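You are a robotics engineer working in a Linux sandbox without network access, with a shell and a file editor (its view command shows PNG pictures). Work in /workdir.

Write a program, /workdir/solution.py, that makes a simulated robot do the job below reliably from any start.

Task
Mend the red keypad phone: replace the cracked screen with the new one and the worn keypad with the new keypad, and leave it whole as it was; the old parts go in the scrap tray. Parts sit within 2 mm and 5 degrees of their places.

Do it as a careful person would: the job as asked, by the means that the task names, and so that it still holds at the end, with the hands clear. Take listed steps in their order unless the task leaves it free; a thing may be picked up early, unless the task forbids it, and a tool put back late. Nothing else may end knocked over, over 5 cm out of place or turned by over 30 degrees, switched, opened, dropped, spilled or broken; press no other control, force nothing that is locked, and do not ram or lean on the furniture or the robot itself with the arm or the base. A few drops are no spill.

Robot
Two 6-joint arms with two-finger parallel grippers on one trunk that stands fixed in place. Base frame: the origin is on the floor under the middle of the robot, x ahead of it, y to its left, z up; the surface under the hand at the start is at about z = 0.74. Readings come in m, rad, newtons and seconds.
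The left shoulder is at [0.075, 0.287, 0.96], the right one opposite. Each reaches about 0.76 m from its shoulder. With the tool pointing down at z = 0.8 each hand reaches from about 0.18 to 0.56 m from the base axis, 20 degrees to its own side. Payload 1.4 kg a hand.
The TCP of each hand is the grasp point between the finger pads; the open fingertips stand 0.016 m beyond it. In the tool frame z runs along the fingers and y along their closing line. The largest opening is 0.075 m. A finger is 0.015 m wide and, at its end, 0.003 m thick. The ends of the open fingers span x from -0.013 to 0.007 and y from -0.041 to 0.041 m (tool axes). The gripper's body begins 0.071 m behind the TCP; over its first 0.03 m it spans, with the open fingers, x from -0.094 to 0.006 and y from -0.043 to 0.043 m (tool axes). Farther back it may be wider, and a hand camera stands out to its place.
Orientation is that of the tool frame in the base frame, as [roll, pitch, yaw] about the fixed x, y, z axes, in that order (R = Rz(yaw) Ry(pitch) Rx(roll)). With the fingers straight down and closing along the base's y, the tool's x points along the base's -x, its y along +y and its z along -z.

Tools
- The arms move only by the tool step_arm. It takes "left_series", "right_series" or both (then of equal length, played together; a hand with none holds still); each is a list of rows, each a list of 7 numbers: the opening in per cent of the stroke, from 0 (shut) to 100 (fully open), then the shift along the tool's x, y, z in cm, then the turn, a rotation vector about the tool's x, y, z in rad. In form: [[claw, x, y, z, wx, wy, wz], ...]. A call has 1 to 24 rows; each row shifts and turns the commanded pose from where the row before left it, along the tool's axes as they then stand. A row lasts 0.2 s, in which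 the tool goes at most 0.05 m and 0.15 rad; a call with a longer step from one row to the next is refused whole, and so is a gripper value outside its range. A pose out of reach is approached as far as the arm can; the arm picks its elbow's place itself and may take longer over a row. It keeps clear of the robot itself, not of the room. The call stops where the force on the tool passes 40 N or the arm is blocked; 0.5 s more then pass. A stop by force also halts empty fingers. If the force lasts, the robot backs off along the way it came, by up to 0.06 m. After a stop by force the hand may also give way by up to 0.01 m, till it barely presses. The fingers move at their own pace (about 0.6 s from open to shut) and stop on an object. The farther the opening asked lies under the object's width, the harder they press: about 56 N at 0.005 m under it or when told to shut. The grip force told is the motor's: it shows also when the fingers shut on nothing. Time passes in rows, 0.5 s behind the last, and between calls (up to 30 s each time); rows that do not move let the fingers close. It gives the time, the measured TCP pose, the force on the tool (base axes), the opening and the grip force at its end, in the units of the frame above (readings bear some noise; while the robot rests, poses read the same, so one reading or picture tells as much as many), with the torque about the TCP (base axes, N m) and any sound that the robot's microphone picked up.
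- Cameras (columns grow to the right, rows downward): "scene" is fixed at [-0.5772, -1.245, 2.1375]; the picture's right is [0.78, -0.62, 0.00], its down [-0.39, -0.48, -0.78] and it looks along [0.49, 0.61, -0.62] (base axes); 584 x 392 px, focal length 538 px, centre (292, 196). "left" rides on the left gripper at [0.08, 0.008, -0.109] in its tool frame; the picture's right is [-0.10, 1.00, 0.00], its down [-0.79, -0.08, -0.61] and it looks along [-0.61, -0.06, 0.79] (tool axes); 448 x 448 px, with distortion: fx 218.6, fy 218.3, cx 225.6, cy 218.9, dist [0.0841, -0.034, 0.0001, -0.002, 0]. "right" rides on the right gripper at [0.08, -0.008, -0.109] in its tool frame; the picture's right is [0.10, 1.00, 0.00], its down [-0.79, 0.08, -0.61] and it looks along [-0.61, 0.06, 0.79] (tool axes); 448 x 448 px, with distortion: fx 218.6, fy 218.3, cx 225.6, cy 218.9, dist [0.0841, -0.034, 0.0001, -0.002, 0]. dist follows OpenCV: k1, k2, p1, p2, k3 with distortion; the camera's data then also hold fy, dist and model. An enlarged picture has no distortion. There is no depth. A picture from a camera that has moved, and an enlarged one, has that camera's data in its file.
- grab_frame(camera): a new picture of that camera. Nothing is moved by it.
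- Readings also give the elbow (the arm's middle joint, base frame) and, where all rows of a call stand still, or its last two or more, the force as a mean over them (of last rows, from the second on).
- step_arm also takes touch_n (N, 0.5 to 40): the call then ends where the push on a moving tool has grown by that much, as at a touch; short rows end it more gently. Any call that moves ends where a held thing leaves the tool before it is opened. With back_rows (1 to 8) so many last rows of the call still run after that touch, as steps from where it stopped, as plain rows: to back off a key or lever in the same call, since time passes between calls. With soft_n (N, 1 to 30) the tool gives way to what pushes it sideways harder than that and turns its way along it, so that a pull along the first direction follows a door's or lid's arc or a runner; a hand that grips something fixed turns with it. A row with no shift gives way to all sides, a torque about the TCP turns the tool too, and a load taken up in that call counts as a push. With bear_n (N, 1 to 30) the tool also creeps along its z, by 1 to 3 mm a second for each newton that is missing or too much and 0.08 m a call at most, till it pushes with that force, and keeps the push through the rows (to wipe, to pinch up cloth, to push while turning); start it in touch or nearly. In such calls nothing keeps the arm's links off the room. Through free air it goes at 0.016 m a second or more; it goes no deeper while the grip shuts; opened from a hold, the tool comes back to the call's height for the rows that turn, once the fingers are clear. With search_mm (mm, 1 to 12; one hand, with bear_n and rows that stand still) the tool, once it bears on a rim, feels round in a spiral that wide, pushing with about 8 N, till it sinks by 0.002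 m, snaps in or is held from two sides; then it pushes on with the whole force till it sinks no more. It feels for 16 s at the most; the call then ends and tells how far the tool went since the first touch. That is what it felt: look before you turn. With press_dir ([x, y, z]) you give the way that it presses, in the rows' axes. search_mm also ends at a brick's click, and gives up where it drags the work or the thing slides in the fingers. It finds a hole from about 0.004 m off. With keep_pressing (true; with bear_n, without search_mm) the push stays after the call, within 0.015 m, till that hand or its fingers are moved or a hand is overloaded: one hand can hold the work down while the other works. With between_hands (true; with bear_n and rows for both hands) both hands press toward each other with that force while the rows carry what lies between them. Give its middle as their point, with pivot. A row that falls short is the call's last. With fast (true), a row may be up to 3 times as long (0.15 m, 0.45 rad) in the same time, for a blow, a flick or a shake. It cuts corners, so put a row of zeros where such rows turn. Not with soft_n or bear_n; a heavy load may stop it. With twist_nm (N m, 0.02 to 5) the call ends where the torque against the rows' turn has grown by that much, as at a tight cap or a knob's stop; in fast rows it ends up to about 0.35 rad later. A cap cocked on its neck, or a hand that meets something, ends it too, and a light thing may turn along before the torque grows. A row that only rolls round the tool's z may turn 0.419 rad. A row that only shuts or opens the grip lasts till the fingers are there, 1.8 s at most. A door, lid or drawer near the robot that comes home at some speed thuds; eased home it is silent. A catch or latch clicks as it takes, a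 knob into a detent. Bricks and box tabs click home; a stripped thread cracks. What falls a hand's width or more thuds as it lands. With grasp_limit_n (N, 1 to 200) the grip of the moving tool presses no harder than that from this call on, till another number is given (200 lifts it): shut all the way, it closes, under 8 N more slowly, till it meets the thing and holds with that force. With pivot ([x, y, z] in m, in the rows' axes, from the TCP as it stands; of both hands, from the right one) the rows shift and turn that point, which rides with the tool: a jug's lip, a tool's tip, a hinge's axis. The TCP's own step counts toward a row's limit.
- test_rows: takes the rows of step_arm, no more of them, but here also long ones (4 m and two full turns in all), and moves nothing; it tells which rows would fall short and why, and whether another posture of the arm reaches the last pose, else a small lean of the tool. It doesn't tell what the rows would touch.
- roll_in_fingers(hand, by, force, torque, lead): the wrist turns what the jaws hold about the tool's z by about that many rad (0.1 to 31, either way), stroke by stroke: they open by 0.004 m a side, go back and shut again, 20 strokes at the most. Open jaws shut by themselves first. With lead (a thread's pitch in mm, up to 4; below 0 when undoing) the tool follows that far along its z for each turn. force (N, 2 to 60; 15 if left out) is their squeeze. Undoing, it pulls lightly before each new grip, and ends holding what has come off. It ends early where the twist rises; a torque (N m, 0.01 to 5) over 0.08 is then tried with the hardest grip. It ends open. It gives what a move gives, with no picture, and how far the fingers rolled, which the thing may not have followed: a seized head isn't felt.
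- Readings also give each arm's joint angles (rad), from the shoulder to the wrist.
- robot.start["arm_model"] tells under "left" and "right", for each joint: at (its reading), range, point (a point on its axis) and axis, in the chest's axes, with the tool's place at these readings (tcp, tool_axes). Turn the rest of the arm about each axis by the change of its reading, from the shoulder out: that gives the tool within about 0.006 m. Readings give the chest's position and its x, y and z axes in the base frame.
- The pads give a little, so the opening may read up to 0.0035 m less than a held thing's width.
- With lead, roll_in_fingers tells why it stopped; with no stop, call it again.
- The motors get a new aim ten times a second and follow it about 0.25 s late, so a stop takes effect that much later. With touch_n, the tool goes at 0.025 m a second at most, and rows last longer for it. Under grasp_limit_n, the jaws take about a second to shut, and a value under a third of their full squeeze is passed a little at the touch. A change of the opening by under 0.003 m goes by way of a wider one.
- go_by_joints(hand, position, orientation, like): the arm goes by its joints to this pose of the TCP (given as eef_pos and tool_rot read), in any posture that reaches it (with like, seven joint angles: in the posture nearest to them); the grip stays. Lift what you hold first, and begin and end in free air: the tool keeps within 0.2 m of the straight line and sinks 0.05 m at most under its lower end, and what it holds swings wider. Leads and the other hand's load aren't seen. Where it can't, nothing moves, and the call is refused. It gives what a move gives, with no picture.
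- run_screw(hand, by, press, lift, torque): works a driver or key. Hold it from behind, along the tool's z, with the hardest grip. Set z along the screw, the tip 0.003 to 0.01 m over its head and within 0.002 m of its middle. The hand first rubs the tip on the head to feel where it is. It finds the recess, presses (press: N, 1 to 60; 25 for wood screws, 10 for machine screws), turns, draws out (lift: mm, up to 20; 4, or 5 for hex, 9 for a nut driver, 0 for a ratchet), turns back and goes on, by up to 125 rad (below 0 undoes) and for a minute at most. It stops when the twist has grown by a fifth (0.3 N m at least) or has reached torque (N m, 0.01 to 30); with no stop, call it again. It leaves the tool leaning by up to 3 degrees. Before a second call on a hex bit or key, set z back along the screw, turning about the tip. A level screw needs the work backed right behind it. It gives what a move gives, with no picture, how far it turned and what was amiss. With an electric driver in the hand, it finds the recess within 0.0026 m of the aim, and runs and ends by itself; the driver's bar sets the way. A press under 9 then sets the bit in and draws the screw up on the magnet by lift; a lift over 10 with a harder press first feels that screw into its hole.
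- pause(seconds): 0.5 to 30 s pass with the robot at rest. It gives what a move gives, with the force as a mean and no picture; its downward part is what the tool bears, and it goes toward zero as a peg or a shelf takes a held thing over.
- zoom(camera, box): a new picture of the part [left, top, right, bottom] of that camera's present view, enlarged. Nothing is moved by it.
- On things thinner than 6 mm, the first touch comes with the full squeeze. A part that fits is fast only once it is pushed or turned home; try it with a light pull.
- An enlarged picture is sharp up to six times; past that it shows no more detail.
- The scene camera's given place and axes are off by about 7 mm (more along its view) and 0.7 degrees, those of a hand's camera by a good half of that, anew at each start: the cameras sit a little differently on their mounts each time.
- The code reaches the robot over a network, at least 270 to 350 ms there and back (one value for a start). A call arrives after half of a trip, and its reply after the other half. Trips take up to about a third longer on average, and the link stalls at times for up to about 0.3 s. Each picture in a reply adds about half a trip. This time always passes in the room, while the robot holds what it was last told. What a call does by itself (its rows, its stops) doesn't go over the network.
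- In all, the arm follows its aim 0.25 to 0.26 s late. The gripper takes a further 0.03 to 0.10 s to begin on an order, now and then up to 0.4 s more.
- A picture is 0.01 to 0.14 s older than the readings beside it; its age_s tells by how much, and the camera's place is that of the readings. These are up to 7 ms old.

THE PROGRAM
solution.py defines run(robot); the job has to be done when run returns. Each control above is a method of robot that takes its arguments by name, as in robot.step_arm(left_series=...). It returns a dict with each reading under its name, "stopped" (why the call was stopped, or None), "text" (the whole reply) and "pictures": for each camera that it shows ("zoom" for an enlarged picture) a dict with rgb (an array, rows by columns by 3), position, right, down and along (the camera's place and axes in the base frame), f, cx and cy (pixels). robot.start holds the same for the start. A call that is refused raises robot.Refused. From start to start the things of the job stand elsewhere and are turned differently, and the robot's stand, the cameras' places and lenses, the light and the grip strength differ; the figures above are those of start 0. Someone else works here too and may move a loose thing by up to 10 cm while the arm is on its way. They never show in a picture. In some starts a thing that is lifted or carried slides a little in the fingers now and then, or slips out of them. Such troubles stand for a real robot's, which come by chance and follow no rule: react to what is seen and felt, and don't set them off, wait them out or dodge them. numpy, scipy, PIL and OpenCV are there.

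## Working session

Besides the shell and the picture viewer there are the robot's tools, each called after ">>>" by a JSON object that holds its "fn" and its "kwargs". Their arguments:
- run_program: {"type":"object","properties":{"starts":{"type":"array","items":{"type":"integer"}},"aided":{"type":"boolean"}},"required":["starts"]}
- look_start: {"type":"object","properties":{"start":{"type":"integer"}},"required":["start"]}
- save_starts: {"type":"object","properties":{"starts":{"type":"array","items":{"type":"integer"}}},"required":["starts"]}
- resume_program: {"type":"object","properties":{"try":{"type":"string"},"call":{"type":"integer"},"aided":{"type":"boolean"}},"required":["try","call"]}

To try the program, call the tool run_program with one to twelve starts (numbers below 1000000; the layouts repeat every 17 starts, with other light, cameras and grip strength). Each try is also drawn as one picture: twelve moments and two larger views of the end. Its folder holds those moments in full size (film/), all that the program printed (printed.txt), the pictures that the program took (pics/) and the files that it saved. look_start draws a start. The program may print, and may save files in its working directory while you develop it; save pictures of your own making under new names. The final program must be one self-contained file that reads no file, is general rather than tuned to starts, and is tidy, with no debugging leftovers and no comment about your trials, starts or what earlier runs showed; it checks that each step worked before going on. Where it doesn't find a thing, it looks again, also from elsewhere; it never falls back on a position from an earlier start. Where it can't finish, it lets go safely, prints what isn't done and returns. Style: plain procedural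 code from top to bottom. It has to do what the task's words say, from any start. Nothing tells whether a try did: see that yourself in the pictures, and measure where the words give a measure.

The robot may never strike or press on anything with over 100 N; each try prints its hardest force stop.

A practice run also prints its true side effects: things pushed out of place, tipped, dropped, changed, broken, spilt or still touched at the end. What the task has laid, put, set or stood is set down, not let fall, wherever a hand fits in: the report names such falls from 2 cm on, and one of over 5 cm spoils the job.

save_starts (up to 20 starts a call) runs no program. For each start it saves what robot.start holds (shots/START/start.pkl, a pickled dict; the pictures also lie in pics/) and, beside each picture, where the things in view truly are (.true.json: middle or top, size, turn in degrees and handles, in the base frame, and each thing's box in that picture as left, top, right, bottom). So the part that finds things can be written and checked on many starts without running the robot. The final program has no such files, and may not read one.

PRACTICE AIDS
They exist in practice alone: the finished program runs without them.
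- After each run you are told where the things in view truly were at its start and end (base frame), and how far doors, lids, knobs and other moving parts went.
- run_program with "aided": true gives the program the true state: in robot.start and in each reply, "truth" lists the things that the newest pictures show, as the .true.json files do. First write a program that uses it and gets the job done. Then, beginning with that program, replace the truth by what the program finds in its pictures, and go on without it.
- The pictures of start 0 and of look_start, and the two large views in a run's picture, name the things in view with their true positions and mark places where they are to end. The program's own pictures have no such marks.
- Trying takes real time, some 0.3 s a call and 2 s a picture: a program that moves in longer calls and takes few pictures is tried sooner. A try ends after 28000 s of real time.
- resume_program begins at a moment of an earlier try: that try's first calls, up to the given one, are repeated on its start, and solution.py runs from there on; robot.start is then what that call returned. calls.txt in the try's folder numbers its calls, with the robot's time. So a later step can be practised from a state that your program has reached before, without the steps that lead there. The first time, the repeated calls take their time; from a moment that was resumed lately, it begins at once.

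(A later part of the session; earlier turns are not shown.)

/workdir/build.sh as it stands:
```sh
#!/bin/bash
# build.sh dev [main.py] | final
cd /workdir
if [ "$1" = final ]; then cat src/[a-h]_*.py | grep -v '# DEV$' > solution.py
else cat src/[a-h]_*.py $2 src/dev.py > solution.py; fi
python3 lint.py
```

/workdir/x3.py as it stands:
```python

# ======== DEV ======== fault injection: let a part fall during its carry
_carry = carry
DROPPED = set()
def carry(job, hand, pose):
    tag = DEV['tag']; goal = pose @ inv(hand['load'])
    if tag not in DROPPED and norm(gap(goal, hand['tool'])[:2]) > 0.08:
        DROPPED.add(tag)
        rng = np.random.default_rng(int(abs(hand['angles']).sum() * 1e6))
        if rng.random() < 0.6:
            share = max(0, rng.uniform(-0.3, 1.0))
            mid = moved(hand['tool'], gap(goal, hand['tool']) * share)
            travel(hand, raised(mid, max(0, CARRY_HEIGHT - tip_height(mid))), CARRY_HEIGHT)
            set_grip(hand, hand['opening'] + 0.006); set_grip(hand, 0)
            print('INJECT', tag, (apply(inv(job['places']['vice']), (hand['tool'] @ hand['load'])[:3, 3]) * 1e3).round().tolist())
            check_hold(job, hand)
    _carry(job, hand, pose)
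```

```bash
cd /workdir && grep -n "fit the new keypad" runs/024_start132/log.txt; awk '/Done: fit the new keypad/{f=1} f' runs/024_start132/log.txt | grep -v "^\[[0-9]* [0-9]*s\] held" | cut -c1-190 | head -150
```

```text
164:[175 311s] PRINT Done: fit the new keypad
[175 311s] PRINT Done: fit the new keypad
[175 311s] hindrance [np.float64(-1.3), np.float64(0.0)] False
[175 311s] choose cover left False 10 0
[178 322s] sight cover 0.99 [-0.9 -0.  -1.2 -4.1  1.5 -0.2]
[178 322s]    miss [  0.5  -1.1 -29.9  -1.6  -1.5  -3.9]
[180 325s] sight cover 0.99 [-0.4 -0.4  0.1  1.7 -0.6 -1.5]
[180 325s]    miss [ -1.1   0.3 -14.7   3.    2.4  -3.2]
[182 328s] sight cover 0.99 [-0.3 -0.3 -0.1 -0.2  0.4  0.4]
[182 328s]    miss [-1.2  0.1 -1.4 -0.2 -0.1  2.3]
[184 331s] sight cover 0.99 [-0.2 -0.9 -0.1 -2.   1.1 -1.4]
[184 331s]    miss [-0.  -0.7  0.6 -2.7 -4.2  2.7]
[187 336s] picked cover 0.0471
[190 341s] phone 0.99 [-1.1 -0.4  0.5 -0.6  5.3  0.4]
[193 345s] phone 0.99 [ 0.7 -1.6  0.5 -8.3 -2.7 -1.5]
[193 345s]    miss [  1.2  -2.1   0.2 -12.5  -6.8  -0.2]
[196 349s] phone 0.99 [-0.7  0.3 -0.2 -4.1 -1.1 -1.7]
[196 349s]    miss [-1.8  1.7  0.3 -5.2  2.9 -8.2]
[199 352s] phone 0.99 [ 0.   0.2  0.   0.4 -0.6  0.2]
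[199 352s]    miss [ 0.3 -0.2  2.  -9.  -4.5 -7.7]
[202 356s] phone 1.0 [ 0.7 -0.2  0.7 -2.4 -1.6  0.8]
[202 356s]    miss [ 0.5 -0.2  0.1 -9.9 -4.1 -7.2]
[203 360s]    send left 8 heel [349.4 -29.7 773.8] lag [ 4.8 12.2  1.1 14.7 -9.9 10.2] F [-0.6, 2.8, 0.8] op 0.0471 26.1
[205 360s] phone 0.99 [-0.9  0.3 -1.1  3.   1.3 -1.6]
[205 360s] >>> seated? [0.6 0.1 1.6 9.4 4.7 7.1] 
[206 367s]    send left 24 heel [352.  -29.9 774.4] lag [ 3.9  8.3 11.8 10.3 -1.9  1. ] F [-0.1, -1.4, -0.6] op 0.0471 26.3
[208 367s] phone 0.97 [0.6 0.5 0.3 5.6 4.6 5.2]
[208 367s] >>> seated? [ 1.1 -0.1  0.9  4.8 -5.8  6. ] 
[209 370s]    send left 2 heel [351.  -29.7 773.8] lag [ 4.3  8.6 10.1 10.6 -1.6  0.2] F [0.2, -1.2, 0.8] op 0.0638 0.0
[210 372s]    send left 8 heel [351.2 -29.7 789.5] lag [  3.8 -30.8  -1.5   7.8  -3.7   0.6] F [2.8, -2.3, -1.1] op 0.0638 0.0
[211 372s] phone 0.99 [0.4 0.2 1.1 0.8 1.4 1.1]
[212 372s] sight cover 1.0 [ -0.    0.1  -0.8  -3.5 -10.8   0.2]
[212 372s] >>> seated? [  0.4   0.    0.1   1.3 -16.5   6.2] 
[213 377s]    send left 2 heel [350.9 -29.8 788.9] lag [  3.9 -29.5  -1.8   7.7  -4.2   0.8] F [1.5, -2.5, -1.3] op 0.016 0.1
[214 377s] phone 0.98 [ 0.2  0.2  0.  -0.7 -0.5  0.6]
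[215 380s]    send left 8 heel [356.9 -30.2 784.1] lag [-0.3  8.  -7.3 -8.1 -7.5 -6.6] F [-1.5, 1.5, 0.3] op 0.016 0.1
[216 380s] phone 0.99 [ 0.9  1.1 -1.3 -0.1  3.2  2.6]
[217 384s]    send left 8 heel [356.  -31.1 779.5] lag [ -3.3   8.2  19.4 -21.5  -8.   -5.4] F [-0.3, -0.1, 2.2] op 0.016 0.0
[218 384s] phone 0.98 [-0.1 -0.3 -0.1 -1.8 -1.6 -1.1]
[218 384s] push 12 [ 0.7  0.8 -0.7]
[219 387s]    send left 9 heel [354.9 -30.7 778.6] lag [ 0.9  8.7 11.1  4.7  2.5  1.1] F [-1.8, 2.8, 3.5] op 0.016 0.0
[220 387s] phone 0.91 [-0.8 -0.2 -0.1  3.7 -5.5 -0.6]
[220 387s] push 18 [1.  0.3 0.2]
[221 391s]    send left 9 heel [355.6 -30.6 778.4] lag [ 2.3 19.4 17.2  9.   4.5  3.1] F [-0.8, 0.4, 7.3] op 0.016 0.8
[222 391s] phone 0.98 [-0.3 -0.2 -0.3  0.3  0.5 -1.3]
[222 391s] push 26 [1.  0.3 0.2]
[223 394s]    send left 9 heel [355.1 -30.4 778.2] lag [ 2.  33.1 23.7 10.5  6.4  1.6] F [0.4, -0.3, 9.0] op 0.016 0.0
[224 397s]    send left 8 heel [355.7 -29.2 794.9] lag [  3.7 -23.7 -10.3  12.5   4.1   2.5] F [1.3, -2.0, -1.9] op 0.016 0.1
[225 399s]    send left 2 heel [356.1 -29.  795.2] lag [  4.3 -22.7 -10.8  12.7   3.2   1.9] F [1.4, -2.1, -1.9] op 0.0749 0.1
[226 399s] phone 0.92 [1.3 0.5 1.4 1.2 1.4 2.5]
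[227 399s] sight cover 1.0 [ -0.8  -0.2  -0.7   1.6 -11.6  -1.4]
[227 399s] >>> seated? [ -0.9  -0.1  -0.7   1.6 -11.6   4.9] 
[228 404s]    send left 2 heel [354.6 -30.1 794.5] lag [  3.4 -22.7  -8.5  11.4   4.    2.5] F [-0.3, 1.5, -2.1] op 0.016 0.0
[229 404s] phone 0.98 [-0.8 -0.3  0.3 -0.3  3.3 -1.6]
[230 407s]    send left 8 heel [355.1 -27.8 782.5] lag [ -0.5   6.3   5.4 -14.4   4.4  -4.4] F [0.1, -1.0, 0.3] op 0.016 0.1
[231 407s] phone 1.0 [ 1.   0.7 -1.5 -1.2 -3.8  1.3]
[232 410s]    send left 8 heel [356.3 -30.  779.2] lag [ -1.6  13.3  -9.4 -14.2   4.1  -3.8] F [-2.4, 3.2, 1.1] op 0.016 0.2
[233 410s] phone 1.0 [ 0.1  0.4 -0.3  1.1 -0.2  1.1]
[233 410s] push 12 [ 0.7  0.3 -0.5]
[234 414s]    send left 9 heel [355.5 -31.2 779.2] lag [ 1.5  8.7 11.9  3.8  4.8  1.6] F [0.4, -0.4, 4.2] op 0.016 0.1
[235 414s] phone 0.98 [-1.2 -0.8  0.3 -0.3  4.3 -0.9]
[235 414s] push 18 [0.4 0.3 0. ]
[236 418s]    send left 9 heel [355.7 -31.1 778.5] lag [ 0.7 19.1 16.1  6.4  4.4  2.6] F [2.2, -1.7, 7.2] op 0.016 0.0
[237 418s] phone 0.97 [-0.6 -0.7 -0.3 -0.7 -5.  -2.4]
[237 418s] push 26 [0.4 0.3 0.2]
[238 421s]    send left 9 heel [356.2 -30.  778.3] lag [ 3.5 32.  23.9  6.3  6.4  2.6] F [-2.2, 0.6, 8.5] op 0.016 0.1
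[239 424s]    send left 8 heel [356.2 -29.9 795. ] lag [  2.8 -25.4  -8.5  11.    4.2   2.8] F [1.0, -0.6, -2.2] op 0.016 0.1
[240 425s]    send left 2 heel [356.3 -29.8 795. ] lag [  3.1 -25.2  -8.5  11.    4.1   2.9] F [1.6, -0.3, -0.3] op 0.0749 0.0
[241 425s] phone 0.92 [0.7 0.  1.1 1.1 1.5 0.4]
[242 425s] sight cover 1.0 [  0.4   0.   -0.6   3.  -11.   -0. ]
[242 425s] >>> seated? [ -0.9  -0.1  -0.6   3.  -11.    4.8] 
[243 430s]    send left 2 heel [355.9 -30.  794.5] lag [  3.2 -24.5  -7.3  11.    4.1   4.2] F [0.3, 0.9, 0.2] op 0.016 0.0
[244 430s] phone 1.0 [ 0.1  0.2  0.   0.7  0.4 -0.5]
[245 434s]    send left 8 heel [357.5 -31.2 784.4] lag [ -0.7   5.2  13.8 -12.7   4.2  -6.4] F [-0.1, -1.9, 0.4] op 0.016 0.1
[246 434s] phone 1.0 [ 0.3  0.5 -1.  -1.1 -1.9  0.6]
[247 437s]    send left 8 heel [356.6 -30.3 779.1] lag [ -1.1  12.3   8.6 -13.6   4.   -5.5] F [0.2, -1.0, 4.3] op 0.016 0.0
[248 437s] phone 1.0 [ 0.3  0.3 -0.1  1.   0.5  2. ]
[248 437s] push 12 [ 0.6  0.4 -0.3]
[249 441s]    send left 9 heel [355.8 -30.5 779. ] lag [ 3.   8.9 12.5  3.   4.8  1.7] F [-2.3, 2.6, 3.2] op 0.016 0.1
[250 441s] phone 0.99 [-0.8 -0.   0.1 -0.8  4.4  0.2]
[250 441s] push 18 [ 0.4  0.4 -0. ]
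[251 444s]    send left 9 heel [356.1 -30.5 778.4] lag [ 2.7 18.1 18.4  4.8  5.1  1.9] F [-2.9, 1.9, 4.4] op 0.016 0.4
[252 444s] phone 0.99 [-0.5 -0.1 -0.4 -0.1  1.7 -0.4]
[252 444s] push 26 [0.3 0.4 0.1]
[253 448s]    send left 9 heel [356.5 -30.5 778.4] lag [ 3.2 31.7 25.   8.8  6.3  2.2] F [0.9, -2.0, 10.2] op 0.016 0.0
[254 450s]    send left 8 heel [356.4 -30.4 794.3] lag [  1.9 -26.8  -8.7  12.5   3.4   3. ] F [0.7, -1.3, -1.8] op 0.016 0.0
[255 452s]    send left 2 heel [356.4 -30.7 794.5] lag [  1.7 -26.4  -8.5  12.9   3.9   2.5] F [1.2, -2.1, -1.7] op 0.0749 0.1
[255 452s] PRINT Trying again: the cover does not click on
[258 456s] hindrance [np.float64(-3.5), np.float64(6.5)] False
[258 456s] choose cover right False 10 0
[261 465s] sight cover 0.98 [ 0.6 -1.2 -0.9 -4.  -4.4  1. ]
[261 465s]    miss [  1.3  -0.1 -32.9  -4.9   1.8   3.1]
[263 469s] sight cover 0.97 [ 1.2 -1.1  0.  -2.  -5.  -2.9]
[263 469s]    miss [  0.5  -0.6 -13.4  -1.   -7.1  -1.6]
[265 472s] sight cover 0.97 [-0.2  0.4 -0.2  0.7  1.3 -1.4]
[265 472s]    miss [-0.5 -0.8 -1.1 -3.9  1.4 -1.2]
[267 474s] sight cover 0.97 [-0.  -0.2 -0.1 -0.7  1.1  0.7]
[267 474s]    miss [ 0.3  0.1  1.   0.3 -2.3 -5.6]
[269 477s] sight cover 0.96 [ 0.1  0.6  1.1  1.4 -2.6  2. ]
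[269 477s]    miss [ 0.3  0.2  1.   1.6 -2.4 -4.7]
[271 480s] sight cover 0.97 [ 0.2 -0.1  0.  -1.1 -0.  -1.2]
[271 480s]    miss [ 0.4  0.3  0.9  0.5 -2.6 -5.5]
[273 485s] REPLY step_arm ['heard: pop'] None
[274 485s] picked cover 0.0471
[277 488s] phone 0.96 [ 0.1 -1.4  0.8 -3.5  5.7 -1.1]
[280 492s] phone 0.95 [ 0.7 -1.  -1.  -4.5 -8.2 -2.5]
[280 492s]    miss [  2.   -0.   -2.3   1.2 -16.7  -3.5]
[283 495s] phone 0.96 [ 0.5 -0.4 -0.1 -3.1  1.  -0.9]
[283 495s]    miss [  1.3   0.1   0.5   1.7 -10.   -1.9]
[286 499s] phone 0.93 [-0.5  0.4 -0.   1.3  0.   1.7]
[286 499s]    miss [ 0.9 -0.2  0.6  2.3 -7.6 -1.8]
[289 502s] phone 0.99 [-0.  -0.3  0.4 -1.   1.8 -3. ]
[289 502s]    miss [ 0.1  0.2  0.9  2.7 -3.4  2.7]
[290 506s]    send right 8 heel [350.1 -30.6 773.8] lag [ -2.4  14.5   3.7 -11.6  12.6   7.8] F [-1.6, -0.4, 0.5] op 0.0471 26.2
[292 506s] phone 0.96 [ 0.1 -0.  -0.4  0.2 -0.9 -0.1]
[292 506s] >>> seated? [ 0.2 -0.4  0.6 -1.9  5.6 -1.8] 
[293 509s]    send right 2 heel [350.  -30.5 774.2] lag [ -2.9  14.8   3.6 -11.2  12.1   7.6] F [0.2, 0.8, 1.9] op 0.0638 0.1
[294 512s]    send right 8 heel [349.3 -31.7 789.4] lag [ -2.2 -21.  -12.2   5.4  11.2   8.6] F [2.8, 1.5, -1.8] op 0.0638 0.1
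[295 512s] phone 1.0 [0.8 0.5 0.5 6.  0.7 3. ]
[296 512s] sight cover 1.0 [ -0.1   0.1  -0.    2.1 -17.9  -5.6]
[296 512s] >>> seated? [  0.   -0.3   0.6   0.2 -12.4  -7.4] 
[297 516s]    send right 2 heel [348.6 -31.9 789.3] lag [ -2.1 -20.6 -11.3   4.   11.2   8.6] F [-0.6, 0.2, -2.3] op 0.016 0.1
[298 516s] phone 0.95 [-0.6 -0.4  0.2 -4.7  2.4 -0.4]
[299 520s]    send right 8 heel [355.  -28.7 783.1] lag [ -7.    9.8 -14.8  -8.1  -6.9  -8.3] F [-1.6, -0.7, 1.1] op 0.016 0.0
[300 520s] phone 0.95 [ 0.1  0.2 -0.6  4.2 -0.2 -0.3]
[301 523s]    send right 8 heel [355.2 -29.4 779.4] lag [ -7.5  17.4   2.8 -15.9  -6.9  -8.4] F [-1.2, -0.8, 1.8] op 0.016 0.7
[302 523s] phone 0.96 [-0.  -0.3 -0.5 -2.6 -4.  -0.4]
[302 523s] push 12 [ 1.5 -0.9 -1. ]
[303 527s] REPLY step_arm ['heard: snap'] None
[303 527s]    send right 9 heel [354.7 -28.3 779.1] lag [-3.5 10.9  4.9  5.1  2.5 -0.5] F [0.9, 1.7, 3.3] op 0.016 0.6
[304 529s]    send right 8 heel [354.7 -28.4 795.4] lag [ -3.3 -19.1 -12.2   7.4   2.5  -0.4] F [0.6, 0.1, -1.8] op 0.016 0.0
[305 531s]    send right 2 heel [354.8 -28.4 795.5] lag [ -3.2 -19.  -12.1   7.3   2.4  -0.3] F [1.1, 0.5, -1.6] op 0.0749 0.0
[306 531s] phone 0.97 [-0.6  0.8  1.2  2.5  4.8  0.6]
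[307 531s] sight cover 1.0 [ -0.1   0.3  -1.    1.6 -12.1   4.9]
[307 531s] >>> seated? [ -0.8  -0.   -1.    1.7 -12.1  -2.5] heard: snap
[307 531s] PRINT Done: click the cover on
[308 537s] PRINT The phone is mended.
[308 537s] real 1055 cpu 60
```

```bash
cd /workdir && ./pr 024_start128 140 235 | grep -v "held\|send" | cut -c1-120
```

```text
[141 267s] phone 0.77 [ 0.3 -0.1 1.2 0.6 -0.6 0.2]
[142 267s] sight new keypad 1.0 [ 0.1 -0.1 -0.5 -12.4 -5.8 -2. ]
[142 267s] >>> seated? [-0.5 0.2 0.4 -4.9 5.9 -1.3] 
[142 267s] PRINT Done: fit the new keypad
[142 267s] hindrance [np.float64(-2.5), np.float64(-0.4)] False
[142 267s] choose cover left False 10 0
[144 273s] sight cover 0.98 [-1.5 -1.9 -1.8 5.7 -2.9 -2.5]
[144 273s] miss [ -0.4 -1.2 -32. 5.9 -7.8 -3.7]
[146 276s] sight cover 0.98 [-0.5 -1.2 -0.2 8.7 -0.6 0. ]
[146 276s] miss [ -0.1 -2.3 -13.3 6. -2.6 -3. ]
[148 279s] sight cover 0.98 [-0.4 -0.3 0.2 -1.7 -0.6 -0.7]
[148 279s] miss [-0.8 -0.3 -1.2 -2.7 1.9 -0.6]
[150 282s] sight cover 0.98 [-0.3 0.1 -0. -2. 1.1 -0.1]
[150 282s] miss [-0.6 -0. -1. -2.6 1.5 -5.5]
[152 284s] sight cover 0.98 [ 0.1 -0.1 -0.1 -0.9 0.1 0.1]
[152 284s] miss [-0.4 -0. -0.8 -3.6 1. -5.3]
[155 290s] picked cover 0.0469
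[158 294s] phone 0.97 [-0.9 -2.3 -0.6 -2.3 3.9 -3.8]
[161 298s] phone 0.98 [-0. -0.5 0.1 2.5 -2.4 0.9]
[161 298s] miss [ 1.2 -1.3 -0.2 -4.9 -11.5 1.4]
[164 302s] phone 0.98 [ 0. 0.2 0.1 2.8 -0.5 2.3]
[164 302s] miss [-1. 0.2 0.1 6.4 -3. -4.1]
[167 305s] phone 0.98 [-0.3 -0. 0.2 -2.2 1.4 -1.7]
[167 305s] miss [-0.9 0.3 0.3 1.5 -2.5 -5.1]
[170 308s] phone 0.93 [ 0.6 0.1 -0.3 -0.9 -1.4 -0.3]
[170 308s] miss [ 2.2 -1. 0.3 -6.6 -15. -5.6]
[173 311s] phone 0.97 [-0.2 0.3 0. 2. 1.1 0.4]
[173 311s] miss [-1. 0.5 0.6 1.8 -0.9 -1.7]
[176 314s] phone 0.98 [-0.4 -0.1 0.2 1.5 0.1 -0.8]
[176 314s] miss [-0.9 0.6 0.9 2.8 -1.7 -0.8]
[179 318s] phone 0.98 [ 0.2 -0. 0.1 0. -0.4 -0.2]
[179 318s] miss [-0.7 0.5 1.1 2.4 -1.5 -0.6]
[182 321s] phone 0.93 [ 0.7 0.3 0.4 -2.8 -2. 0.2]
[182 321s] miss [ 1.7 -0.5 0.8 -3.6 -11.8 -0.8]
[185 324s] phone 0.92 [-0. -0.3 0.1 -1.3 -0.9 -0. ]
[185 324s] miss [ 1.8 -0.7 0.6 -5.3 -11.5 2.6]
[188 327s] phone 0.97 [-0.1 -0.1 0.4 1.9 1. 0.3]
[188 327s] miss [-1.1 0.6 0.9 0.8 1.7 3.2]
[191 331s] phone 0.97 [-0.3 0.5 -0.1 2.4 1.3 1.2]
[191 331s] miss [-0.9 0.7 0.7 3.2 0.8 4.1]
[194 334s] phone 0.97 [ 0. 0. -0.1 -0.6 0.4 -0.1]
[194 334s] miss [-0.9 0.6 0.7 1.7 1.1 3.9]
[197 337s] phone 0.93 [ 0.3 0.1 -0.1 -1.2 -1.9 -1.4]
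[197 337s] miss [ 1.4 -0.4 0.3 -3.5 -8.2 3.6]
[200 341s] phone 0.93 [ 0.2 -0.5 -0. -0.3 -1.7 -0.2]
[200 341s] miss [ 1.4 -0.3 0.2 -3.1 -8.5 4.1]
[201 344s] PRINT Trying again: the cover does not line up with its seat
[207 351s] phone 0.98 [-0.7 -0.2 0.3 -2. 5.2 -0.9]
[210 354s] phone 0.98 [ 0.4 1.3 -0.8 3.3 -4. 5.3]
[210 354s] miss [ 2.5 -1.1 -2.5 -2.8 -19. 4.4]
[213 358s] phone 0.97 [-0. -0.3 -0. -3.1 0. -1.1]
[213 358s] miss [ 1.5 -0.6 -0.5 -5.3 -14.9 3.4]
[216 361s] phone 0.98 [ 0. -0.1 -0. 1.2 0.2 0.7]
[216 361s] miss [-0. 0.2 -0.4 -1. -9. 4.5]
[219 365s] phone 0.92 [ 0.3 0.2 -0.4 -0.6 -2.8 -0. ]
[219 365s] >>> seated? [-0.4 0.1 0.4 5.1 9.4 -3.4] 
[222 371s] phone 0.87 [-0.5 -0.5 1. -1.9 5.4 -1.3]
[223 371s] sight cover 0.99 [ 0.1 -0.1 0. 0.7 -23.3 6. ]
[223 371s] >>> seated? [ -0.3 0. 0.4 5.8 -13.9 2.7] 
[225 375s] phone 0.94 [ 0.8 0.5 -0.1 -1. -3.1 0.4]
[227 378s] phone 0.95 [-0.4 -0. -0.5 -0.5 4.2 0.8]
[228 381s] REPLY step_arm ['heard: snap'] None
[229 381s] phone 0.95 [-0.1 0.3 -0.3 0.8 -1.2 -0.6]
[229 381s] push 12 [-0.9 2.6 -0.5]
[233 389s] phone 1.0 [ 0.6 -0.4 1. 2.3 -2.8 1.1]
[234 389s] sight cover 0.99 [-0.3 -0.1 -0.5 4.6 -9.1 -2. ]
[234 389s] >>> seated? [-1. -0.1 -0.5 4.6 -9.1 0.7] heard: snap
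[234 389s] PRINT Done: click the cover on
[235 395s] PRINT The phone is mended.
[235 395s] real 836 cpu 51
```

```bash
cd /workdir && ./pr 024_start130 108 190 | cut -c1-150
```

```text
[108 212s] sight new screen 1.0 [ 0.5 0.3 -0.8 6. -0.2 2.1]
[108 212s] >>> seated? [-0.3 -0.2 -0. 0.8 3.8 -1.9] 
[108 212s] PRINT Done: fit the new screen
[110 218s] look_around new keypad right [ 455.4 -107.5 740. ] 0.154 [-40.6 -30.9 11.3 -6.7 24.1 510.6] 1.0
[110 218s] hindrance [-6.0, -6.0] False
[110 218s] choose new keypad right False 30 0
[112 227s] sight new keypad 0.99 [ 2.8 2.1 -6.4 -11.3 -9.7 -8.6]
[112 227s] miss [ 6.3 4.1 -34.6 -10.7 -15.7 -10.4]
[114 230s] sight new keypad 0.93 [ 0.1 2.5 0.4 0.1 -3.4 1.4]
[114 230s] miss [ -0. 2.9 -13.7 3.1 -3. -1.4]
[116 234s] sight new keypad 0.77 [ 0.1 0.5 0. 2.2 -1.3 -0.1]
[116 234s] miss [-0.8 0.6 -0.9 2. -0.5 4.9]
[118 236s] sight new keypad 0.84 [-0.6 0.5 -0.1 2.9 2.2 2.5]
[118 236s] miss [ 0.9 1. -0.3 4. -7. 4.5]
[121 241s] held new keypad 0.96 [ 0.2 -0.5 -0. -4.1 2. -10.1]
[121 241s] picked new keypad 0.035
[123 248s] held new keypad 0.93 [-0.1 0. 0. 0.2 -0.6 0.2]
[124 248s] phone 0.99 [-0.1 -1.9 -1.6 -3.6 1.7 2.1]
[126 251s] held new keypad 0.92 [ 0. -0. -0. -0.2 0.1 -0. ]
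[127 251s] phone 0.93 [ 1.8 -1.5 -0.1 -0.8 -0.3 -3.4]
[127 251s] miss [ 2.6 -0.2 -0.9 5.7 -6.8 -0.8]
[129 255s] held new keypad 0.92 [ 0. 0. -0. 0.2 -0.3 -0.3]
[130 255s] phone 0.88 [ 0.8 -0.2 0.2 0.4 -1.6 -1.8]
[130 255s] miss [ 0.7 0.3 2.6 4.1 4.7 -0.4]
[132 258s] held new keypad 0.9 [-0. 0. 0. -0.3 -0. 0.3]
[133 258s] phone 0.94 [-0.4 0.5 0.7 1.5 0.9 0.7]
[133 258s] miss [-0.2 -0.4 -2.3 3.9 9.6 -5.8]
[135 261s] held new keypad 0.92 [-0. -0. 0. 0.1 0.2 -0. ]
[136 261s] phone 0.95 [ 0.1 -0.5 -1.1 -1.4 0.1 -0.3]
[136 261s] miss [-0.3 -0.1 -2.2 6.6 8.9 -9.9]
[138 264s] held new keypad 0.93 [ 0.1 -0. -0. -0.1 -0.2 -0.5]
[139 264s] phone 0.89 [-0.3 0.6 0.4 0.7 -0.9 0.2]
[139 264s] miss [-0.4 -0.1 3.1 5.8 8.9 -8.1]
[141 268s] held new keypad 0.91 [ 0. 0. -0. -0.1 -0.1 0. ]
[142 268s] phone 0.88 [ 0.7 -0.3 0.9 1.4 -0.6 -1.7]
[142 268s] miss [-0.6 -0.2 2.7 5.5 9.2 -7.9]
[144 271s] held new keypad 0.91 [-0. -0. 0. 0.2 -0. 0.4]
[145 271s] phone 0.88 [-0.3 0.2 -0.1 0.6 1.2 0.6]
[145 271s] miss [-0.3 -0.6 2.2 3.1 7.3 -9.4]
[147 274s] held new keypad 0.92 [ 0. 0. 0. -0.1 -0.2 -0.1]
[148 274s] phone 0.91 [ 0.1 -0.3 0. 0.1 0.9 -0.5]
[148 274s] miss [ 0.1 0.1 0.2 5.2 5.8 -8.7]
[149 278s] send right 8 heel [425.1 112.7 774.2] lag [-1.2 12.6 -1.7 1.4 -6.7 5.8] F [-4.4, -5.6, 0.2] op 0.035 28.9
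[150 278s] held new keypad 0.92 [-0. -0. -0. 0.2 0.4 -0.1]
[151 278s] phone 0.89 [-0.4 -0.1 -1.3 -1.4 0.9 0.4]
[151 278s] >>> seated? [ 2.5 -0.3 1.5 -6.4 -4.1 8.3] 
[152 285s] send right 24 heel [425.8 115.7 775.8] lag [-1. 14.6 13. 24.2 -6.7 -5.4] F [1.2, 2.3, 1.7] op 0.035 28.8
[153 285s] held new keypad 0.92 [-0.1 0. 0. 0.2 -0.3 0.1]
[154 285s] phone 0.88 [-0.7 0.1 0.1 -1.8 -0.1 2.9]
[154 285s] >>> seated? [ 4. 2.6 1.7 8.5 -6. 4. ] 
[155 292s] send right 24 heel [426.4 115.6 775.6] lag [ -0.4 13.7 14.6 14.8 -11.9 -2.2] F [0.1, 0.5, 1.7] op 0.035 28.8
[156 292s] held new keypad 0.9 [ 0. -0. -0. -0.2 -1.2 -0.1]
[157 292s] phone 0.89 [-0.1 0.2 -0.1 1.4 1.5 0.2]
[157 292s] >>> seated? [ 3.9 2.4 1.7 6.9 -8.5 2.9] 
[157 292s] PRINT Trying again: the new keypad does not go into its seat
[162 299s] held new keypad 0.91 [-0. 0. 0. 0.4 -0.2 0.1]
[163 299s] phone 1.0 [ 0.9 -0.5 0.3 1.7 1.4 -0.6]
[165 303s] held new keypad 0.92 [-0. -0. 0. 0.3 0.5 0.1]
[166 303s] phone 0.94 [ 0.1 0.3 0.1 -1.7 -4.1 -1.5]
[166 303s] miss [ 1.9 0.4 -3. 1.8 -9.4 -4.5]
[168 306s] held new keypad 0.94 [ 0. -0. -0. -0.2 -0.2 -0.4]
[169 306s] phone 0.9 [ 0.3 -0.3 -0.1 -0.4 -1. -1.4]
[169 306s] miss [ 1.1 0.4 3. 2.6 -5.5 -2.6]
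[171 309s] held new keypad 0.92 [-0.1 0. 0. 0.1 0. 0.4]
[172 309s] phone 0.88 [ 0.2 0.2 0.9 1.3 -0.4 0.1]
[172 309s] miss [-0.5 -0.8 2.3 -2.3 0.7 -2. ]
[174 312s] held new keypad 0.94 [ 0.1 -0. -0. 0. -0.3 -0.1]
[175 312s] phone 0.94 [ 0.5 0.4 0.7 1.4 -1.1 -0.1]
[175 312s] miss [ 0.7 1. -0.2 2.1 -2.5 -1.8]
[177 315s] held new keypad 0.92 [ 0. 0. -0. -0.2 0.2 -0.2]
[178 315s] phone 0.94 [-1.1 0. -0.9 -1.6 1.2 -0.1]
[178 315s] miss [ 0.5 1. -0.5 1.3 -2.5 -0.1]
[180 318s] held new keypad 0.92 [-0. -0. 0. -0.1 -0. 0.1]
[181 318s] phone 0.94 [ 0.4 -0.5 0.1 -0.2 1.2 0.6]
[181 318s] miss [ -1.6 -1.8 -1.7 -12.5 6.3 7.9]
[183 322s] held new keypad 0.91 [-0. 0. 0. 0.2 -0. -0.1]
[184 322s] phone 0.94 [ 0. -0.2 -0.1 -0.9 -0.2 -0.2]
[184 322s] miss [-0.9 -0.7 -1.6 -9.4 2.7 7.9]
[186 325s] held new keypad 0.92 [-0. -0. 0. 0.2 0.5 0.2]
[187 325s] phone 0.95 [-0.4 0.2 -0.2 -0.3 1.5 1.1]
[187 325s] miss [ -0.6 0.2 -1.8 -0.4 -0. -11.4]
[188 328s] send right 8 heel [426. 112.9 774.4] lag [-3.1 14.3 -4.4 14.7 -8.9 -7.5] F [-1.9, -0.9, 1.0] op 0.035 28.8
[189 328s] held new keypad 0.94 [ 0.1 -0. -0. -0.6 -2. -0.5]
[190 328s] phone 0.88 [-0.3 0.1 -0.8 -0.7 0.2 0.3]
[190 328s] >>> seated? [ 2.8 -0.2 1.2 -1.3 -1. 10.9] 
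```

```bash
cd /workdir && ./pr 024_start134 108 190 | cut -c1-150
```

```text
[108 211s] send right 2 heel [375.7 -34.8 773. ] lag [ 4.5 15.3 -14.3 9.4 -10.4 -6.7] F [-2.7, -2.3, 1.0] op 0.0521 0.1
[109 213s] send right 8 heel [376.7 -34.4 790.4] lag [ 4.8 -20.1 -10.7 7. -11.2 -5.8] F [0.5, -0.8, -1.5] op 0.0521 0.1
[110 213s] phone 0.89 [ 0.5 0.1 0.8 0.8 -1.9 0.1]
[111 213s] sight new screen 1.0 [ 0.3 0. -0.6 0.9 -9. 0.8]
[111 213s] >>> seated? [-0.2 -0.3 -0.1 -0.5 1.5 -0.2] 
[111 213s] PRINT Done: fit the new screen
[113 219s] look_around new keypad right [ 352.3 -253.1 740. ] 0.154 [ -78.3 -20.1 8.8 -45.9 -67.3 -209.5] 1.0
[113 219s] hindrance [-6.0, -6.0] False
[113 219s] choose new keypad right False 10 0
[115 230s] sight new keypad 1.0 [-2.7 -4.4 0.4 1.2 49.2 6.1]
[115 230s] miss [ 0.1 -3.6 -29. 4.7 38.8 2.1]
[117 233s] sight new keypad 1.0 [ 0. 0.6 -0.4 -0.6 -0.1 2.8]
[117 233s] miss [ -4.8 0.3 -15.1 -1.6 14. 0.2]
[119 236s] sight new keypad 1.0 [-0.1 1.2 -0.3 -0.5 3.2 2.5]
[119 236s] miss [ 2.1 0.9 -0.3 -0.9 -2.3 2. ]
[121 238s] sight new keypad 0.99 [-0.3 0.1 0.1 -0.3 0.4 -0.3]
[121 238s] miss [ 0.8 0.3 0.2 -4.9 2.3 2.2]
[124 244s] held new keypad 1.0 [ -0.1 0.1 1.2 -74.4 16.6 -6.3]
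[124 244s] picked new keypad 0.0373
[126 250s] held new keypad 0.99 [ 0. 0. -0. 2.2 0.4 0.1]
[127 250s] phone 0.85 [ -3.3 -5.9 -2. -25.5 14.6 15. ]
[129 254s] held new keypad 1.0 [-0. -0. 0. 0.2 0.3 -0.1]
[130 254s] phone 0.69 [-0.3 -0.5 -0.4 -2.5 2.7 4.1]
[130 254s] miss [ 1.3 1. -2.4 6.3 -8.3 9.8]
[132 257s] held new keypad 1.0 [ 0. -0. -0. -0.6 -0.5 -0.3]
[133 257s] phone 0.5 [ 1. -0.5 1.5 -28.1 -14. -7.5]
[133 257s] miss [ 0.1 0.4 1.2 -27.8 -14.5 -2.2]
[135 260s] held new keypad 1.0 [ 0. 0. -0. 0.8 0.3 -0.1]
[136 260s] phone 0.85 [ 0.7 1.3 -0.4 29.1 3.8 2.3]
[136 260s] miss [ 0.4 -0.2 -2.6 22.2 7.8 -1.4]
[138 264s] held new keypad 1.0 [ 0. 0. -0. 0. -0.4 -0.1]
[139 264s] phone 0.77 [ 0.3 -1.8 -0.7 -8.8 10.3 -1.6]
[139 264s] miss [ 1.6 -1.7 0.2 -0.1 5.8 -0.2]
[141 267s] held new keypad 0.99 [-0. 0. 0. 0.6 0.7 0.1]
[142 267s] phone 0.72 [ 0.4 -0.6 -0. 1.1 -5.1 -0.9]
[142 267s] miss [ 0. -0.3 0.8 11.4 9.4 -1.6]
[143 271s] send right 8 heel [321.3 -30.9 774.4] lag [ -1.7 18.8 -10. -5.2 7.1 -5. ] F [-2.4, -0.4, 2.3] op 0.0373 30.3
[144 271s] held new keypad 0.99 [ 0. 0. -0. 0.8 -1.2 -0.3]
[145 271s] phone 0.63 [-0.1 1. -0.9 17.3 5.3 4.1]
[145 271s] >>> seated? [ 1.4 0.5 1.7 -26.2 -17.9 -2.7] 
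[146 278s] send right 24 heel [320.6 -32.6 775. ] lag [ 2.4 11.7 1.4 -19.8 13.9 3.2] F [0.6, 0.4, 2.4] op 0.0373 30.5
[147 278s] held new keypad 0.99 [-0. 0. 0. 0.2 -0.4 -0.2]
[148 278s] phone 0.67 [ 0.7 0. 0.5 -1.7 -6.7 -1.7]
[148 278s] >>> seated? [ 0.1 -1.1 1.3 -29.4 -10.2 1.7] 
[149 281s] send right 2 heel [320.2 -29.1 775.3] lag [ 0.8 11.9 2.5 -12.8 26.8 1.1] F [0.5, 1.4, 3.7] op 0.0521 0.1
[150 284s] send right 8 heel [321.3 -30.9 790.8] lag [ 0.3 -18. -15.7 11.7 13.7 1.3] F [0.6, 0.1, -1.9] op 0.0524 0.1
[151 284s] phone 0.89 [-0.8 -0.9 1.3 -8.3 -1.4 -2.4]
[152 284s] sight new keypad 1.0 [ 0.2 0.5 -0.8 -0.8 -9.1 -4.1]
[152 284s] >>> seated? [ 0. -0.7 0.5 -30.2 -19.2 -2.5] 
[152 284s] PRINT Trying again: the new keypad does not sit right
[155 289s] hindrance [np.float64(-2.4), np.float64(1.2)] False
[155 289s] choose new keypad right False 10 0
[157 293s] sight new keypad 1.0 [ 1.3 4.5 0.7 37.9 -7.5 -1.5]
[157 293s] miss [ 0.9 3.1 -28.9 37.5 -7.7 -3.6]
[159 296s] sight new keypad 1.0 [-0.2 -1.3 -0.7 4.1 8. -3.3]
[159 296s] miss [ -0.1 -1.9 -15.2 2.2 10.9 -5.1]
[161 299s] sight new keypad 1.0 [ 0.3 -0.6 0. -1.2 0. 0.5]
[161 299s] miss [-0.1 -1.2 -1.1 -1.6 3.8 -1.6]
[163 302s] sight new keypad 1.0 [ 0.4 -0.4 0.2 -2.5 -2.5 0.1]
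[163 302s] miss [ 0.3 -0.5 0.3 1.1 1.2 -0.5]
[166 307s] held new keypad 0.99 [-0.4 0.5 -0.3 8.4 -2.4 -0.1]
[166 307s] picked new keypad 0.0348
[168 309s] held new keypad 1.0 [ 0. -0. 0. 0.3 -0.9 0.1]
[169 309s] phone 0.75 [ 1.5 3. 0.2 27.2 -7.3 -4.7]
[171 313s] held new keypad 1.0 [-0. 0. -0. -0.5 0.5 -0.1]
[172 313s] phone 0.73 [ 0.1 0.6 0.3 3.2 0.7 -0.9]
[172 313s] miss [ 2.1 1.5 -0. 5.6 -6.7 -1.6]
[174 316s] held new keypad 1.0 [ 0. 0. -0. -0.1 -0.6 0.1]
[175 316s] phone 0.77 [ 0.1 0. 0.1 -0.5 -0.9 -0.4]
[175 316s] miss [ 1. 0.7 0.1 2.2 -2.6 -1.2]
[177 319s] held new keypad 1.0 [-0. 0. 0. 0.2 0.7 0.1]
[178 319s] phone 0.76 [-0.1 0.1 0. -0.2 -0.7 -0.2]
[178 319s] miss [ 0.7 0.5 0.2 1. -2.2 -0.7]
[180 322s] held new keypad 1.0 [ 0. 0. -0. -0. -0.5 0.1]
[181 322s] phone 0.76 [-0.1 0.3 -0.1 0.8 0.2 0.5]
[181 322s] miss [-0.7 -0.4 0.3 -2.8 3.2 -0.4]
[183 325s] held new keypad 1.0 [-0. -0. 0. 0.2 0.6 0.1]
[184 325s] phone 0.75 [ 0. -0.3 -0.3 -1.6 0.2 1.7]
[184 325s] miss [-0.3 -0.5 0.3 -4.9 0.4 -4.7]
[186 328s] held new keypad 0.99 [ 0. -0. -0. -0.5 -0.3 0.1]
[187 328s] phone 0.76 [-0.2 -0. -0. -0.1 0.5 0.1]
[187 328s] miss [-0.4 -0.5 0.4 -4.5 0.6 -6.4]
[188 332s] send right 8 heel [324.3 -31.1 774.3] lag [ -1.3 16. -0.8 -6.6 -8.3 -10.6] F [-1.0, 0.4, 0.9] op 0.0348 31.2
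[189 332s] held new keypad 0.99 [ 0. 0. -0. 0.2 -0.1 0. ]
[190 332s] phone 0.74 [ 0.3 -0.2 -0. -0.5 0.1 -0.6]
[190 332s] >>> seated? [0.5 0.1 0.6 2.8 0.8 6.6] 
```

```bash
cd /workdir && ./build.sh dev x3.py
```

```text
(no output)
```

>>> {"fn": "run_program", "kwargs": {"starts": [52,53,58,62,55,56], "aided": true}}

```text
start 52: the program ran to its end; ended at 634 s after 338 calls; force stops 0; side effects: none; picture: runs/025_start52/film.png
truly, at the start (base frame, m): new screen middle [0.537, -0.276, 0.755], turned -102.0 degrees; new keypad middle [0.451, -0.258, 0.757], turned -102.0 degrees; keypad phone body middle [0.455, -0.04, 0.766], turned -90.0 degrees; red front cover middle [0.455, -0.04, 0.773], turned -90.0 degrees; cracked screen middle [0.48, -0.04, 0.772], turned -90.0 degrees; worn keypad middle [0.429, -0.04, 0.773], turned -90.0 degrees; mend scrap top [0.448, 0.254, 0.744], turned -81.0 degrees; spares board middle [0.49, -0.266, 0.746], turned -102.0 degrees; phone vice middle [0.455, -0.04, 0.753], turned -90.0 degrees; scrap tray middle [0.448, 0.254, 0.752], turned -81.0 degrees
truly, at the end (base frame, m): new screen middle [0.48, -0.04, 0.772], turned -90.0 degrees; new keypad middle [0.429, -0.04, 0.773], turned -90.0 degrees; keypad phone body middle [0.455, -0.04, 0.766], turned -90.0 degrees; red front cover middle [0.455, -0.04, 0.773], turned -90.0 degrees; cracked screen middle [0.408, 0.249, 0.746], turned -80.0 degrees; worn keypad middle [0.465, 0.259, 0.748], turned -81.0 degrees; mend scrap top [0.448, 0.254, 0.744], turned -81.0 degrees; scrap tray middle [0.448, 0.254, 0.752], turned -81.0 degrees; spares board middle [0.49, -0.266, 0.746], turned -102.0 degrees; phone vice middle [0.455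, -0.04, 0.753], turned -90.0 degrees
INJECT park cover [1.0, 1.0, 44.0]
Trying again: the cover is not in the fingers
INJECT scrap worn keypad [-23.0, 2.0, 46.0]
Trying again: the worn keypad is not in the fingers
INJECT scrap cracked screen [25.0, -0.0, 45.0]
Trying again: the cracked screen is not in the fingers
INJECT fit_in new screen [28.0, -15.0, 43.0]
Trying again: the new screen is not in the fingers
INJECT close_up [-8.0, 68.0, 45.0]
Trying again: the cover is not in the fingers
The phone is mended.

start 53: the program ran to its end; ended at 819 s after 446 calls; force stops 0; side effects: none; picture: runs/025_start53/film.png
truly, at the start (base frame, m): new screen middle [0.462, -0.196, 0.755], turned -59.0 degrees; new keypad middle [0.386, -0.242, 0.757], turned -59.0 degrees; keypad phone body middle [0.455, 0.01, 0.766], turned -90.0 degrees; red front cover middle [0.455, 0.01, 0.773], turned -90.0 degrees; cracked screen middle [0.481, 0.01, 0.772], turned -90.0 degrees; worn keypad middle [0.43, 0.01, 0.773], turned -90.0 degrees; mend scrap top [0.457, 0.285, 0.744], turned -81.0 degrees; phone vice middle [0.455, 0.01, 0.753], turned -90.0 degrees; spares board middle [0.421, -0.221, 0.746], turned -59.0 degrees; scrap tray middle [0.457, 0.285, 0.752], turned -81.0 degrees; leaflet middle [0.695, -0.007, 0.873], turned -88.0 degrees
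truly, at the end (base frame, m): new screen middle [0.48, 0.01, 0.772], turned -90.0 degrees; new keypad middle [0.43, 0.01, 0.773], turned -90.0 degrees; keypad phone body middle [0.455, 0.01, 0.766], turned -90.0 degrees; red front cover middle [0.455, 0.01, 0.773], turned -89.0 degrees; cracked screen middle [0.416, 0.279, 0.746], turned -81.0 degrees; worn keypad middle [0.475, 0.288, 0.748], turned -81.0 degrees; mend scrap top [0.457, 0.285, 0.744], turned -81.0 degrees; spares board middle [0.421, -0.221, 0.746], turned -59.0 degrees; scrap tray middle [0.457, 0.285, 0.752], turned -81.0 degrees; phone vice middle [0.455, 0.01, 0.753], turned -90.0 degrees
INJECT park cover [-7.0, 82.0, 45.0]
Trying again: the cover is not in the fingers
INJECT scrap worn keypad [-33.0, 123.0, 44.0]
Trying again: the worn keypad is not in the fingers
INJECT scrap cracked screen [-1.0, 104.0, 44.0]
Trying again: the cracked screen is not in the fingers
INJECT fit_in new screen [20.0, -64.0, 45.0]
Trying again: the new screen is not in the fingers
Trying again: the new screen does not go into its seat
INJECT fit_in new keypad [-31.0, -36.0, 42.0]
Trying again: the new keypad is not in the fingers
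Trying again: the new keypad has moved
The phone is mended.

start 58: the program ran to its end; ended at 606 s after 301 calls; force stops 0; side effects: none; picture: runs/025_start58/film.png
truly, at the start (base frame, m): new screen middle [0.443, -0.276, 0.755], turned -76.0 degrees; new keypad middle [0.358, -0.298, 0.757], turned -76.0 degrees; keypad phone body middle [0.455, -0.04, 0.766], turned -90.0 degrees; red front cover middle [0.455, -0.04, 0.773], turned -90.0 degrees; cracked screen middle [0.48, -0.04, 0.772], turned -90.0 degrees; worn keypad middle [0.429, -0.04, 0.773], turned -90.0 degrees; mend scrap top [0.454, 0.24, 0.744], turned -98.0 degrees; spares board middle [0.396, -0.288, 0.746], turned -76.0 degrees; phone vice middle [0.455, -0.04, 0.753], turned -90.0 degrees; scrap tray middle [0.454, 0.24, 0.752], turned -98.0 degrees
truly, at the end (base frame, m): new screen middle [0.48, -0.04, 0.772], turned -90.0 degrees; new keypad middle [0.429, -0.04, 0.773], turned -90.0 degrees; keypad phone body middle [0.455, -0.04, 0.766], turned -90.0 degrees; red front cover middle [0.455, -0.04, 0.773], turned -90.0 degrees; cracked screen middle [0.413, 0.248, 0.746], turned -98.0 degrees; worn keypad middle [0.473, 0.239, 0.748], turned -98.0 degrees; mend scrap top [0.454, 0.24, 0.744], turned -98.0 degrees; spares board middle [0.397, -0.288, 0.746], turned -76.0 degrees; scrap tray middle [0.454, 0.24, 0.752], turned -98.0 degrees; phone vice middle [0.455, -0.04, 0.753], turned -90.0 degrees
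INJECT park cover [-8.0, 80.0, 44.0]
Trying again: the cover is not in the fingers
Trying again: stopped in row 11 (left hand): the held thing left the tool; the commanded pose is now the measured one
INJECT scrap cracked screen [25.0, 13.0, 50.0]
Trying again: the cracked screen is not in the fingers
INJECT fit_in new screen [-8.0, -185.0, 45.0]
Trying again: the new screen is not in the fingers
The phone is mended.

start 62: the program ran to its end; ended at 784 s after 386 calls; force stops 0; side effects: none; picture: runs/025_start62/film.png
truly, at the start (base frame, m): new screen middle [0.492, -0.089, 0.755], turned -59.0 degrees; new keypad middle [0.417, -0.133, 0.757], turned -59.0 degrees; keypad phone body middle [0.455, 0.11, 0.766], turned -90.0 degrees; red front cover middle [0.455, 0.11, 0.773], turned -90.0 degrees; cracked screen middle [0.481, 0.11, 0.772], turned -90.0 degrees; worn keypad middle [0.43, 0.11, 0.773], turned -90.0 degrees; mend scrap top [0.441, 0.424, 0.744], turned -90.0 degrees; phone vice middle [0.455, 0.11, 0.753], turned -90.0 degrees; scrap tray middle [0.441, 0.424, 0.752], turned -90.0 degrees; spares board middle [0.451, -0.113, 0.746], turned -59.0 degrees
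truly, at the end (base frame, m): new screen middle [0.48, 0.112, 0.771], turned -91.0 degrees; new keypad middle [0.43, 0.113, 0.773], turned -91.0 degrees; keypad phone body middle [0.455, 0.112, 0.765], turned -91.0 degrees; red front cover middle [0.455, 0.112, 0.773], turned -91.0 degrees; cracked screen middle [0.399, 0.423, 0.746], turned -89.0 degrees; worn keypad middle [0.46, 0.422, 0.748], turned -89.0 degrees; mend scrap top [0.441, 0.424, 0.744], turned -90.0 degrees; scrap tray middle [0.441, 0.424, 0.752], turned -90.0 degrees; spares board middle [0.451, -0.113, 0.746], turned -59.0 degrees; phone vice middle [0.455, 0.11, 0.753], turned -90.0 degrees
INJECT park cover [-4.0, 37.0, 42.0]
Trying again: the cover is not in the fingers
INJECT scrap worn keypad [-26.0, -1.0, 46.0]
Trying again: the worn keypad is not in the fingers
INJECT fit_in new keypad [-27.0, -39.0, 42.0]
Trying again: the new keypad is not in the fingers
Trying again: the new keypad is not where it was
Trying again: the new keypad is not in the fingers
Trying again: the phone cannot be made out
INJECT close_up [-9.0, 105.0, 44.0]
Trying again: the cover is not in the fingers
The phone is mended.

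start 55: the program ran to its end; ended at 620 s after 311 calls; force stops 0; side effects: none; picture: runs/025_start55/film.png
truly, at the start (base frame, m): new screen middle [0.39, -0.216, 0.755], turned -106.0 degrees; new keypad middle [0.306, -0.192, 0.757], turned -106.0 degrees; keypad phone body middle [0.355, 0.01, 0.766], turned -90.0 degrees; red front cover middle [0.355, 0.01, 0.773], turned -90.0 degrees; cracked screen middle [0.381, 0.01, 0.772], turned -90.0 degrees; worn keypad middle [0.33, 0.01, 0.773], turned -90.0 degrees; mend scrap top [0.355, 0.328, 0.744], turned -114.0 degrees; spares board middle [0.344, -0.203, 0.746], turned -106.0 degrees; phone vice middle [0.355, 0.01, 0.753], turned -90.0 degrees; scrap tray middle [0.355, 0.328, 0.752], turned -114.0 degrees; orange cloth middle [0.619, -0.321, 0.757], its own corners [[0.601, -0.348, 0.741], [0.632, -0.411, 0.741], [0.639, -0.382, 0.767], [0.612, -0.335, 0.8]], 16% lying open; leaflet middle [0.709, -0.01, 0.873], turned -93.0 degrees; green cloth middle [0.615, 0.338, 0.757], its own corners [[0.62, 0.446, 0.741], [0.656, 0.324, 0.748], [0.607, 0.285, 0.783], [0.536, 0.421, 0.741]], 35% lying open
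truly, at the end (base frame, m): new screen middle [0.38, 0.01, 0.772], turned -90.0 degrees; new keypad middle [0.329, 0.01, 0.773], turned -90.0 degrees; keypad phone body middle [0.355, 0.01, 0.766], turned -90.0 degrees; red front cover middle [0.355, 0.01, 0.773], turned -90.0 degrees; cracked screen middle [0.324, 0.302, 0.746], turned -71.0 degrees; worn keypad middle [0.372, 0.327, 0.748], turned -114.0 degrees; mend scrap top [0.355, 0.328, 0.744], turned -114.0 degrees; scrap tray middle [0.355, 0.328, 0.752], turned -114.0 degrees; spares board middle [0.344, -0.203, 0.746], turned -106.0 degrees; phone vice middle [0.355, 0.01, 0.753], turned -90.0 degrees; green cloth middle [0.615, 0.338, 0.757], its own corners [[0.62, 0.446, 0.741], [0.656, 0.324, 0.748], [0.607, 0.285, 0.783], [0.536, 0.421, 0.741]], 35% lying open; orange cloth middle [0.619, -0.321, 0.757], its own corners [[0.601, -0.348, 0.741], [0.632, -0.411, 0.741], [0.639, -0.382, 0.767], [0.612, -0.335, 0.8]], 16% lying open
INJECT park cover [-9.0, 83.0, 42.0]
Trying again: the cover is not in the fingers
INJECT scrap worn keypad [-27.0, -2.0, 45.0]
Trying again: the worn keypad is not in the fingers
INJECT scrap cracked screen [-13.0, 283.0, 45.0]
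Trying again: the cracked screen is not in the fingers
INJECT close_up [-7.0, 78.0, 44.0]
Trying again: the cover is not in the fingers
The phone is mended.

start 56: the program ran to its end; ended at 912 s after 431 calls; force stops 0; side effects: none; picture: runs/025_start56/film.png
truly, at the start (base frame, m): new screen middle [0.344, -0.306, 0.755], turned -124.0 degrees; new keypad middle [0.271, -0.257, 0.757], turned -124.0 degrees; keypad phone body middle [0.355, -0.04, 0.766], turned -90.0 degrees; red front cover middle [0.355, -0.04, 0.773], turned -90.0 degrees; cracked screen middle [0.38, -0.04, 0.772], turned -90.0 degrees; worn keypad middle [0.329, -0.04, 0.773], turned -90.0 degrees; mend scrap top [0.36, 0.25, 0.744], turned -110.0 degrees; spares board middle [0.304, -0.279, 0.746], turned -124.0 degrees; phone vice middle [0.355, -0.04, 0.753], turned -90.0 degrees; scrap tray middle [0.36, 0.25, 0.752], turned -110.0 degrees; leaflet middle [0.626, -0.052, 0.873], turned -100.0 degrees; orange cloth middle [0.619, -0.371, 0.757], its own corners [[0.601, -0.398, 0.741], [0.632, -0.461, 0.741], [0.639, -0.432, 0.767], [0.612, -0.385, 0.8]], 16% lying open
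truly, at the end (base frame, m): new screen middle [0.38, -0.04, 0.772], turned -90.0 degrees; new keypad middle [0.219, -0.051, 0.744], turned -90.0 degrees; keypad phone body middle [0.355, -0.04, 0.766], turned -90.0 degrees; red front cover middle [0.337, 0.066, 0.744], turned -90.0 degrees; cracked screen middle [0.318, 0.266, 0.746], turned -110.0 degrees; worn keypad middle [0.375, 0.248, 0.748], turned -110.0 degrees; mend scrap top [0.36, 0.25, 0.744], turned -110.0 degrees; spares board middle [0.304, -0.279, 0.746], turned -124.0 degrees; scrap tray middle [0.36, 0.25, 0.752], turned -110.0 degrees; phone vice middle [0.355, -0.04, 0.753], turned -90.0 degrees; green cloth middle [0.615, 0.288, 0.757], its own corners [[0.62, 0.396, 0.741], [0.656, 0.274, 0.748], [0.607, 0.235, 0.783], [0.536, 0.371, 0.741]], 35% lying open; orange cloth middle [0.619, -0.371, 0.757], its own corners [[0.601, -0.398, 0.741], [0.632, -0.461, 0.741], [0.639, -0.432, 0.767], [0.612, -0.385, 0.8]], 16% lying open
INJECT scrap worn keypad [-26.0, 111.0, 43.0]
Trying again: the worn keypad is not in the fingers
INJECT fit_in new screen [-22.0, -266.0, 45.0]
Trying again: the new screen is not in the fingers
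INJECT fit_in new keypad [-35.0, -31.0, 44.0]
Trying again: the new keypad is not in the fingers
Trying again: the new keypad is not where it was
Trying again: the new keypad is not where it was
Trying again: the new keypad is not where it was
Trying again: the new keypad is not where it was
Trying again: the new keypad is not where it was
Trying again: something is in the way under the new keypad
Trying again: something is in the way under the new keypad
Trying again: something is in the way under the new keypad
Trying again: something is in the way under the new keypad
Trying again: something is in the way under the new keypad
Not done: fit the new keypad, click the cover on
```

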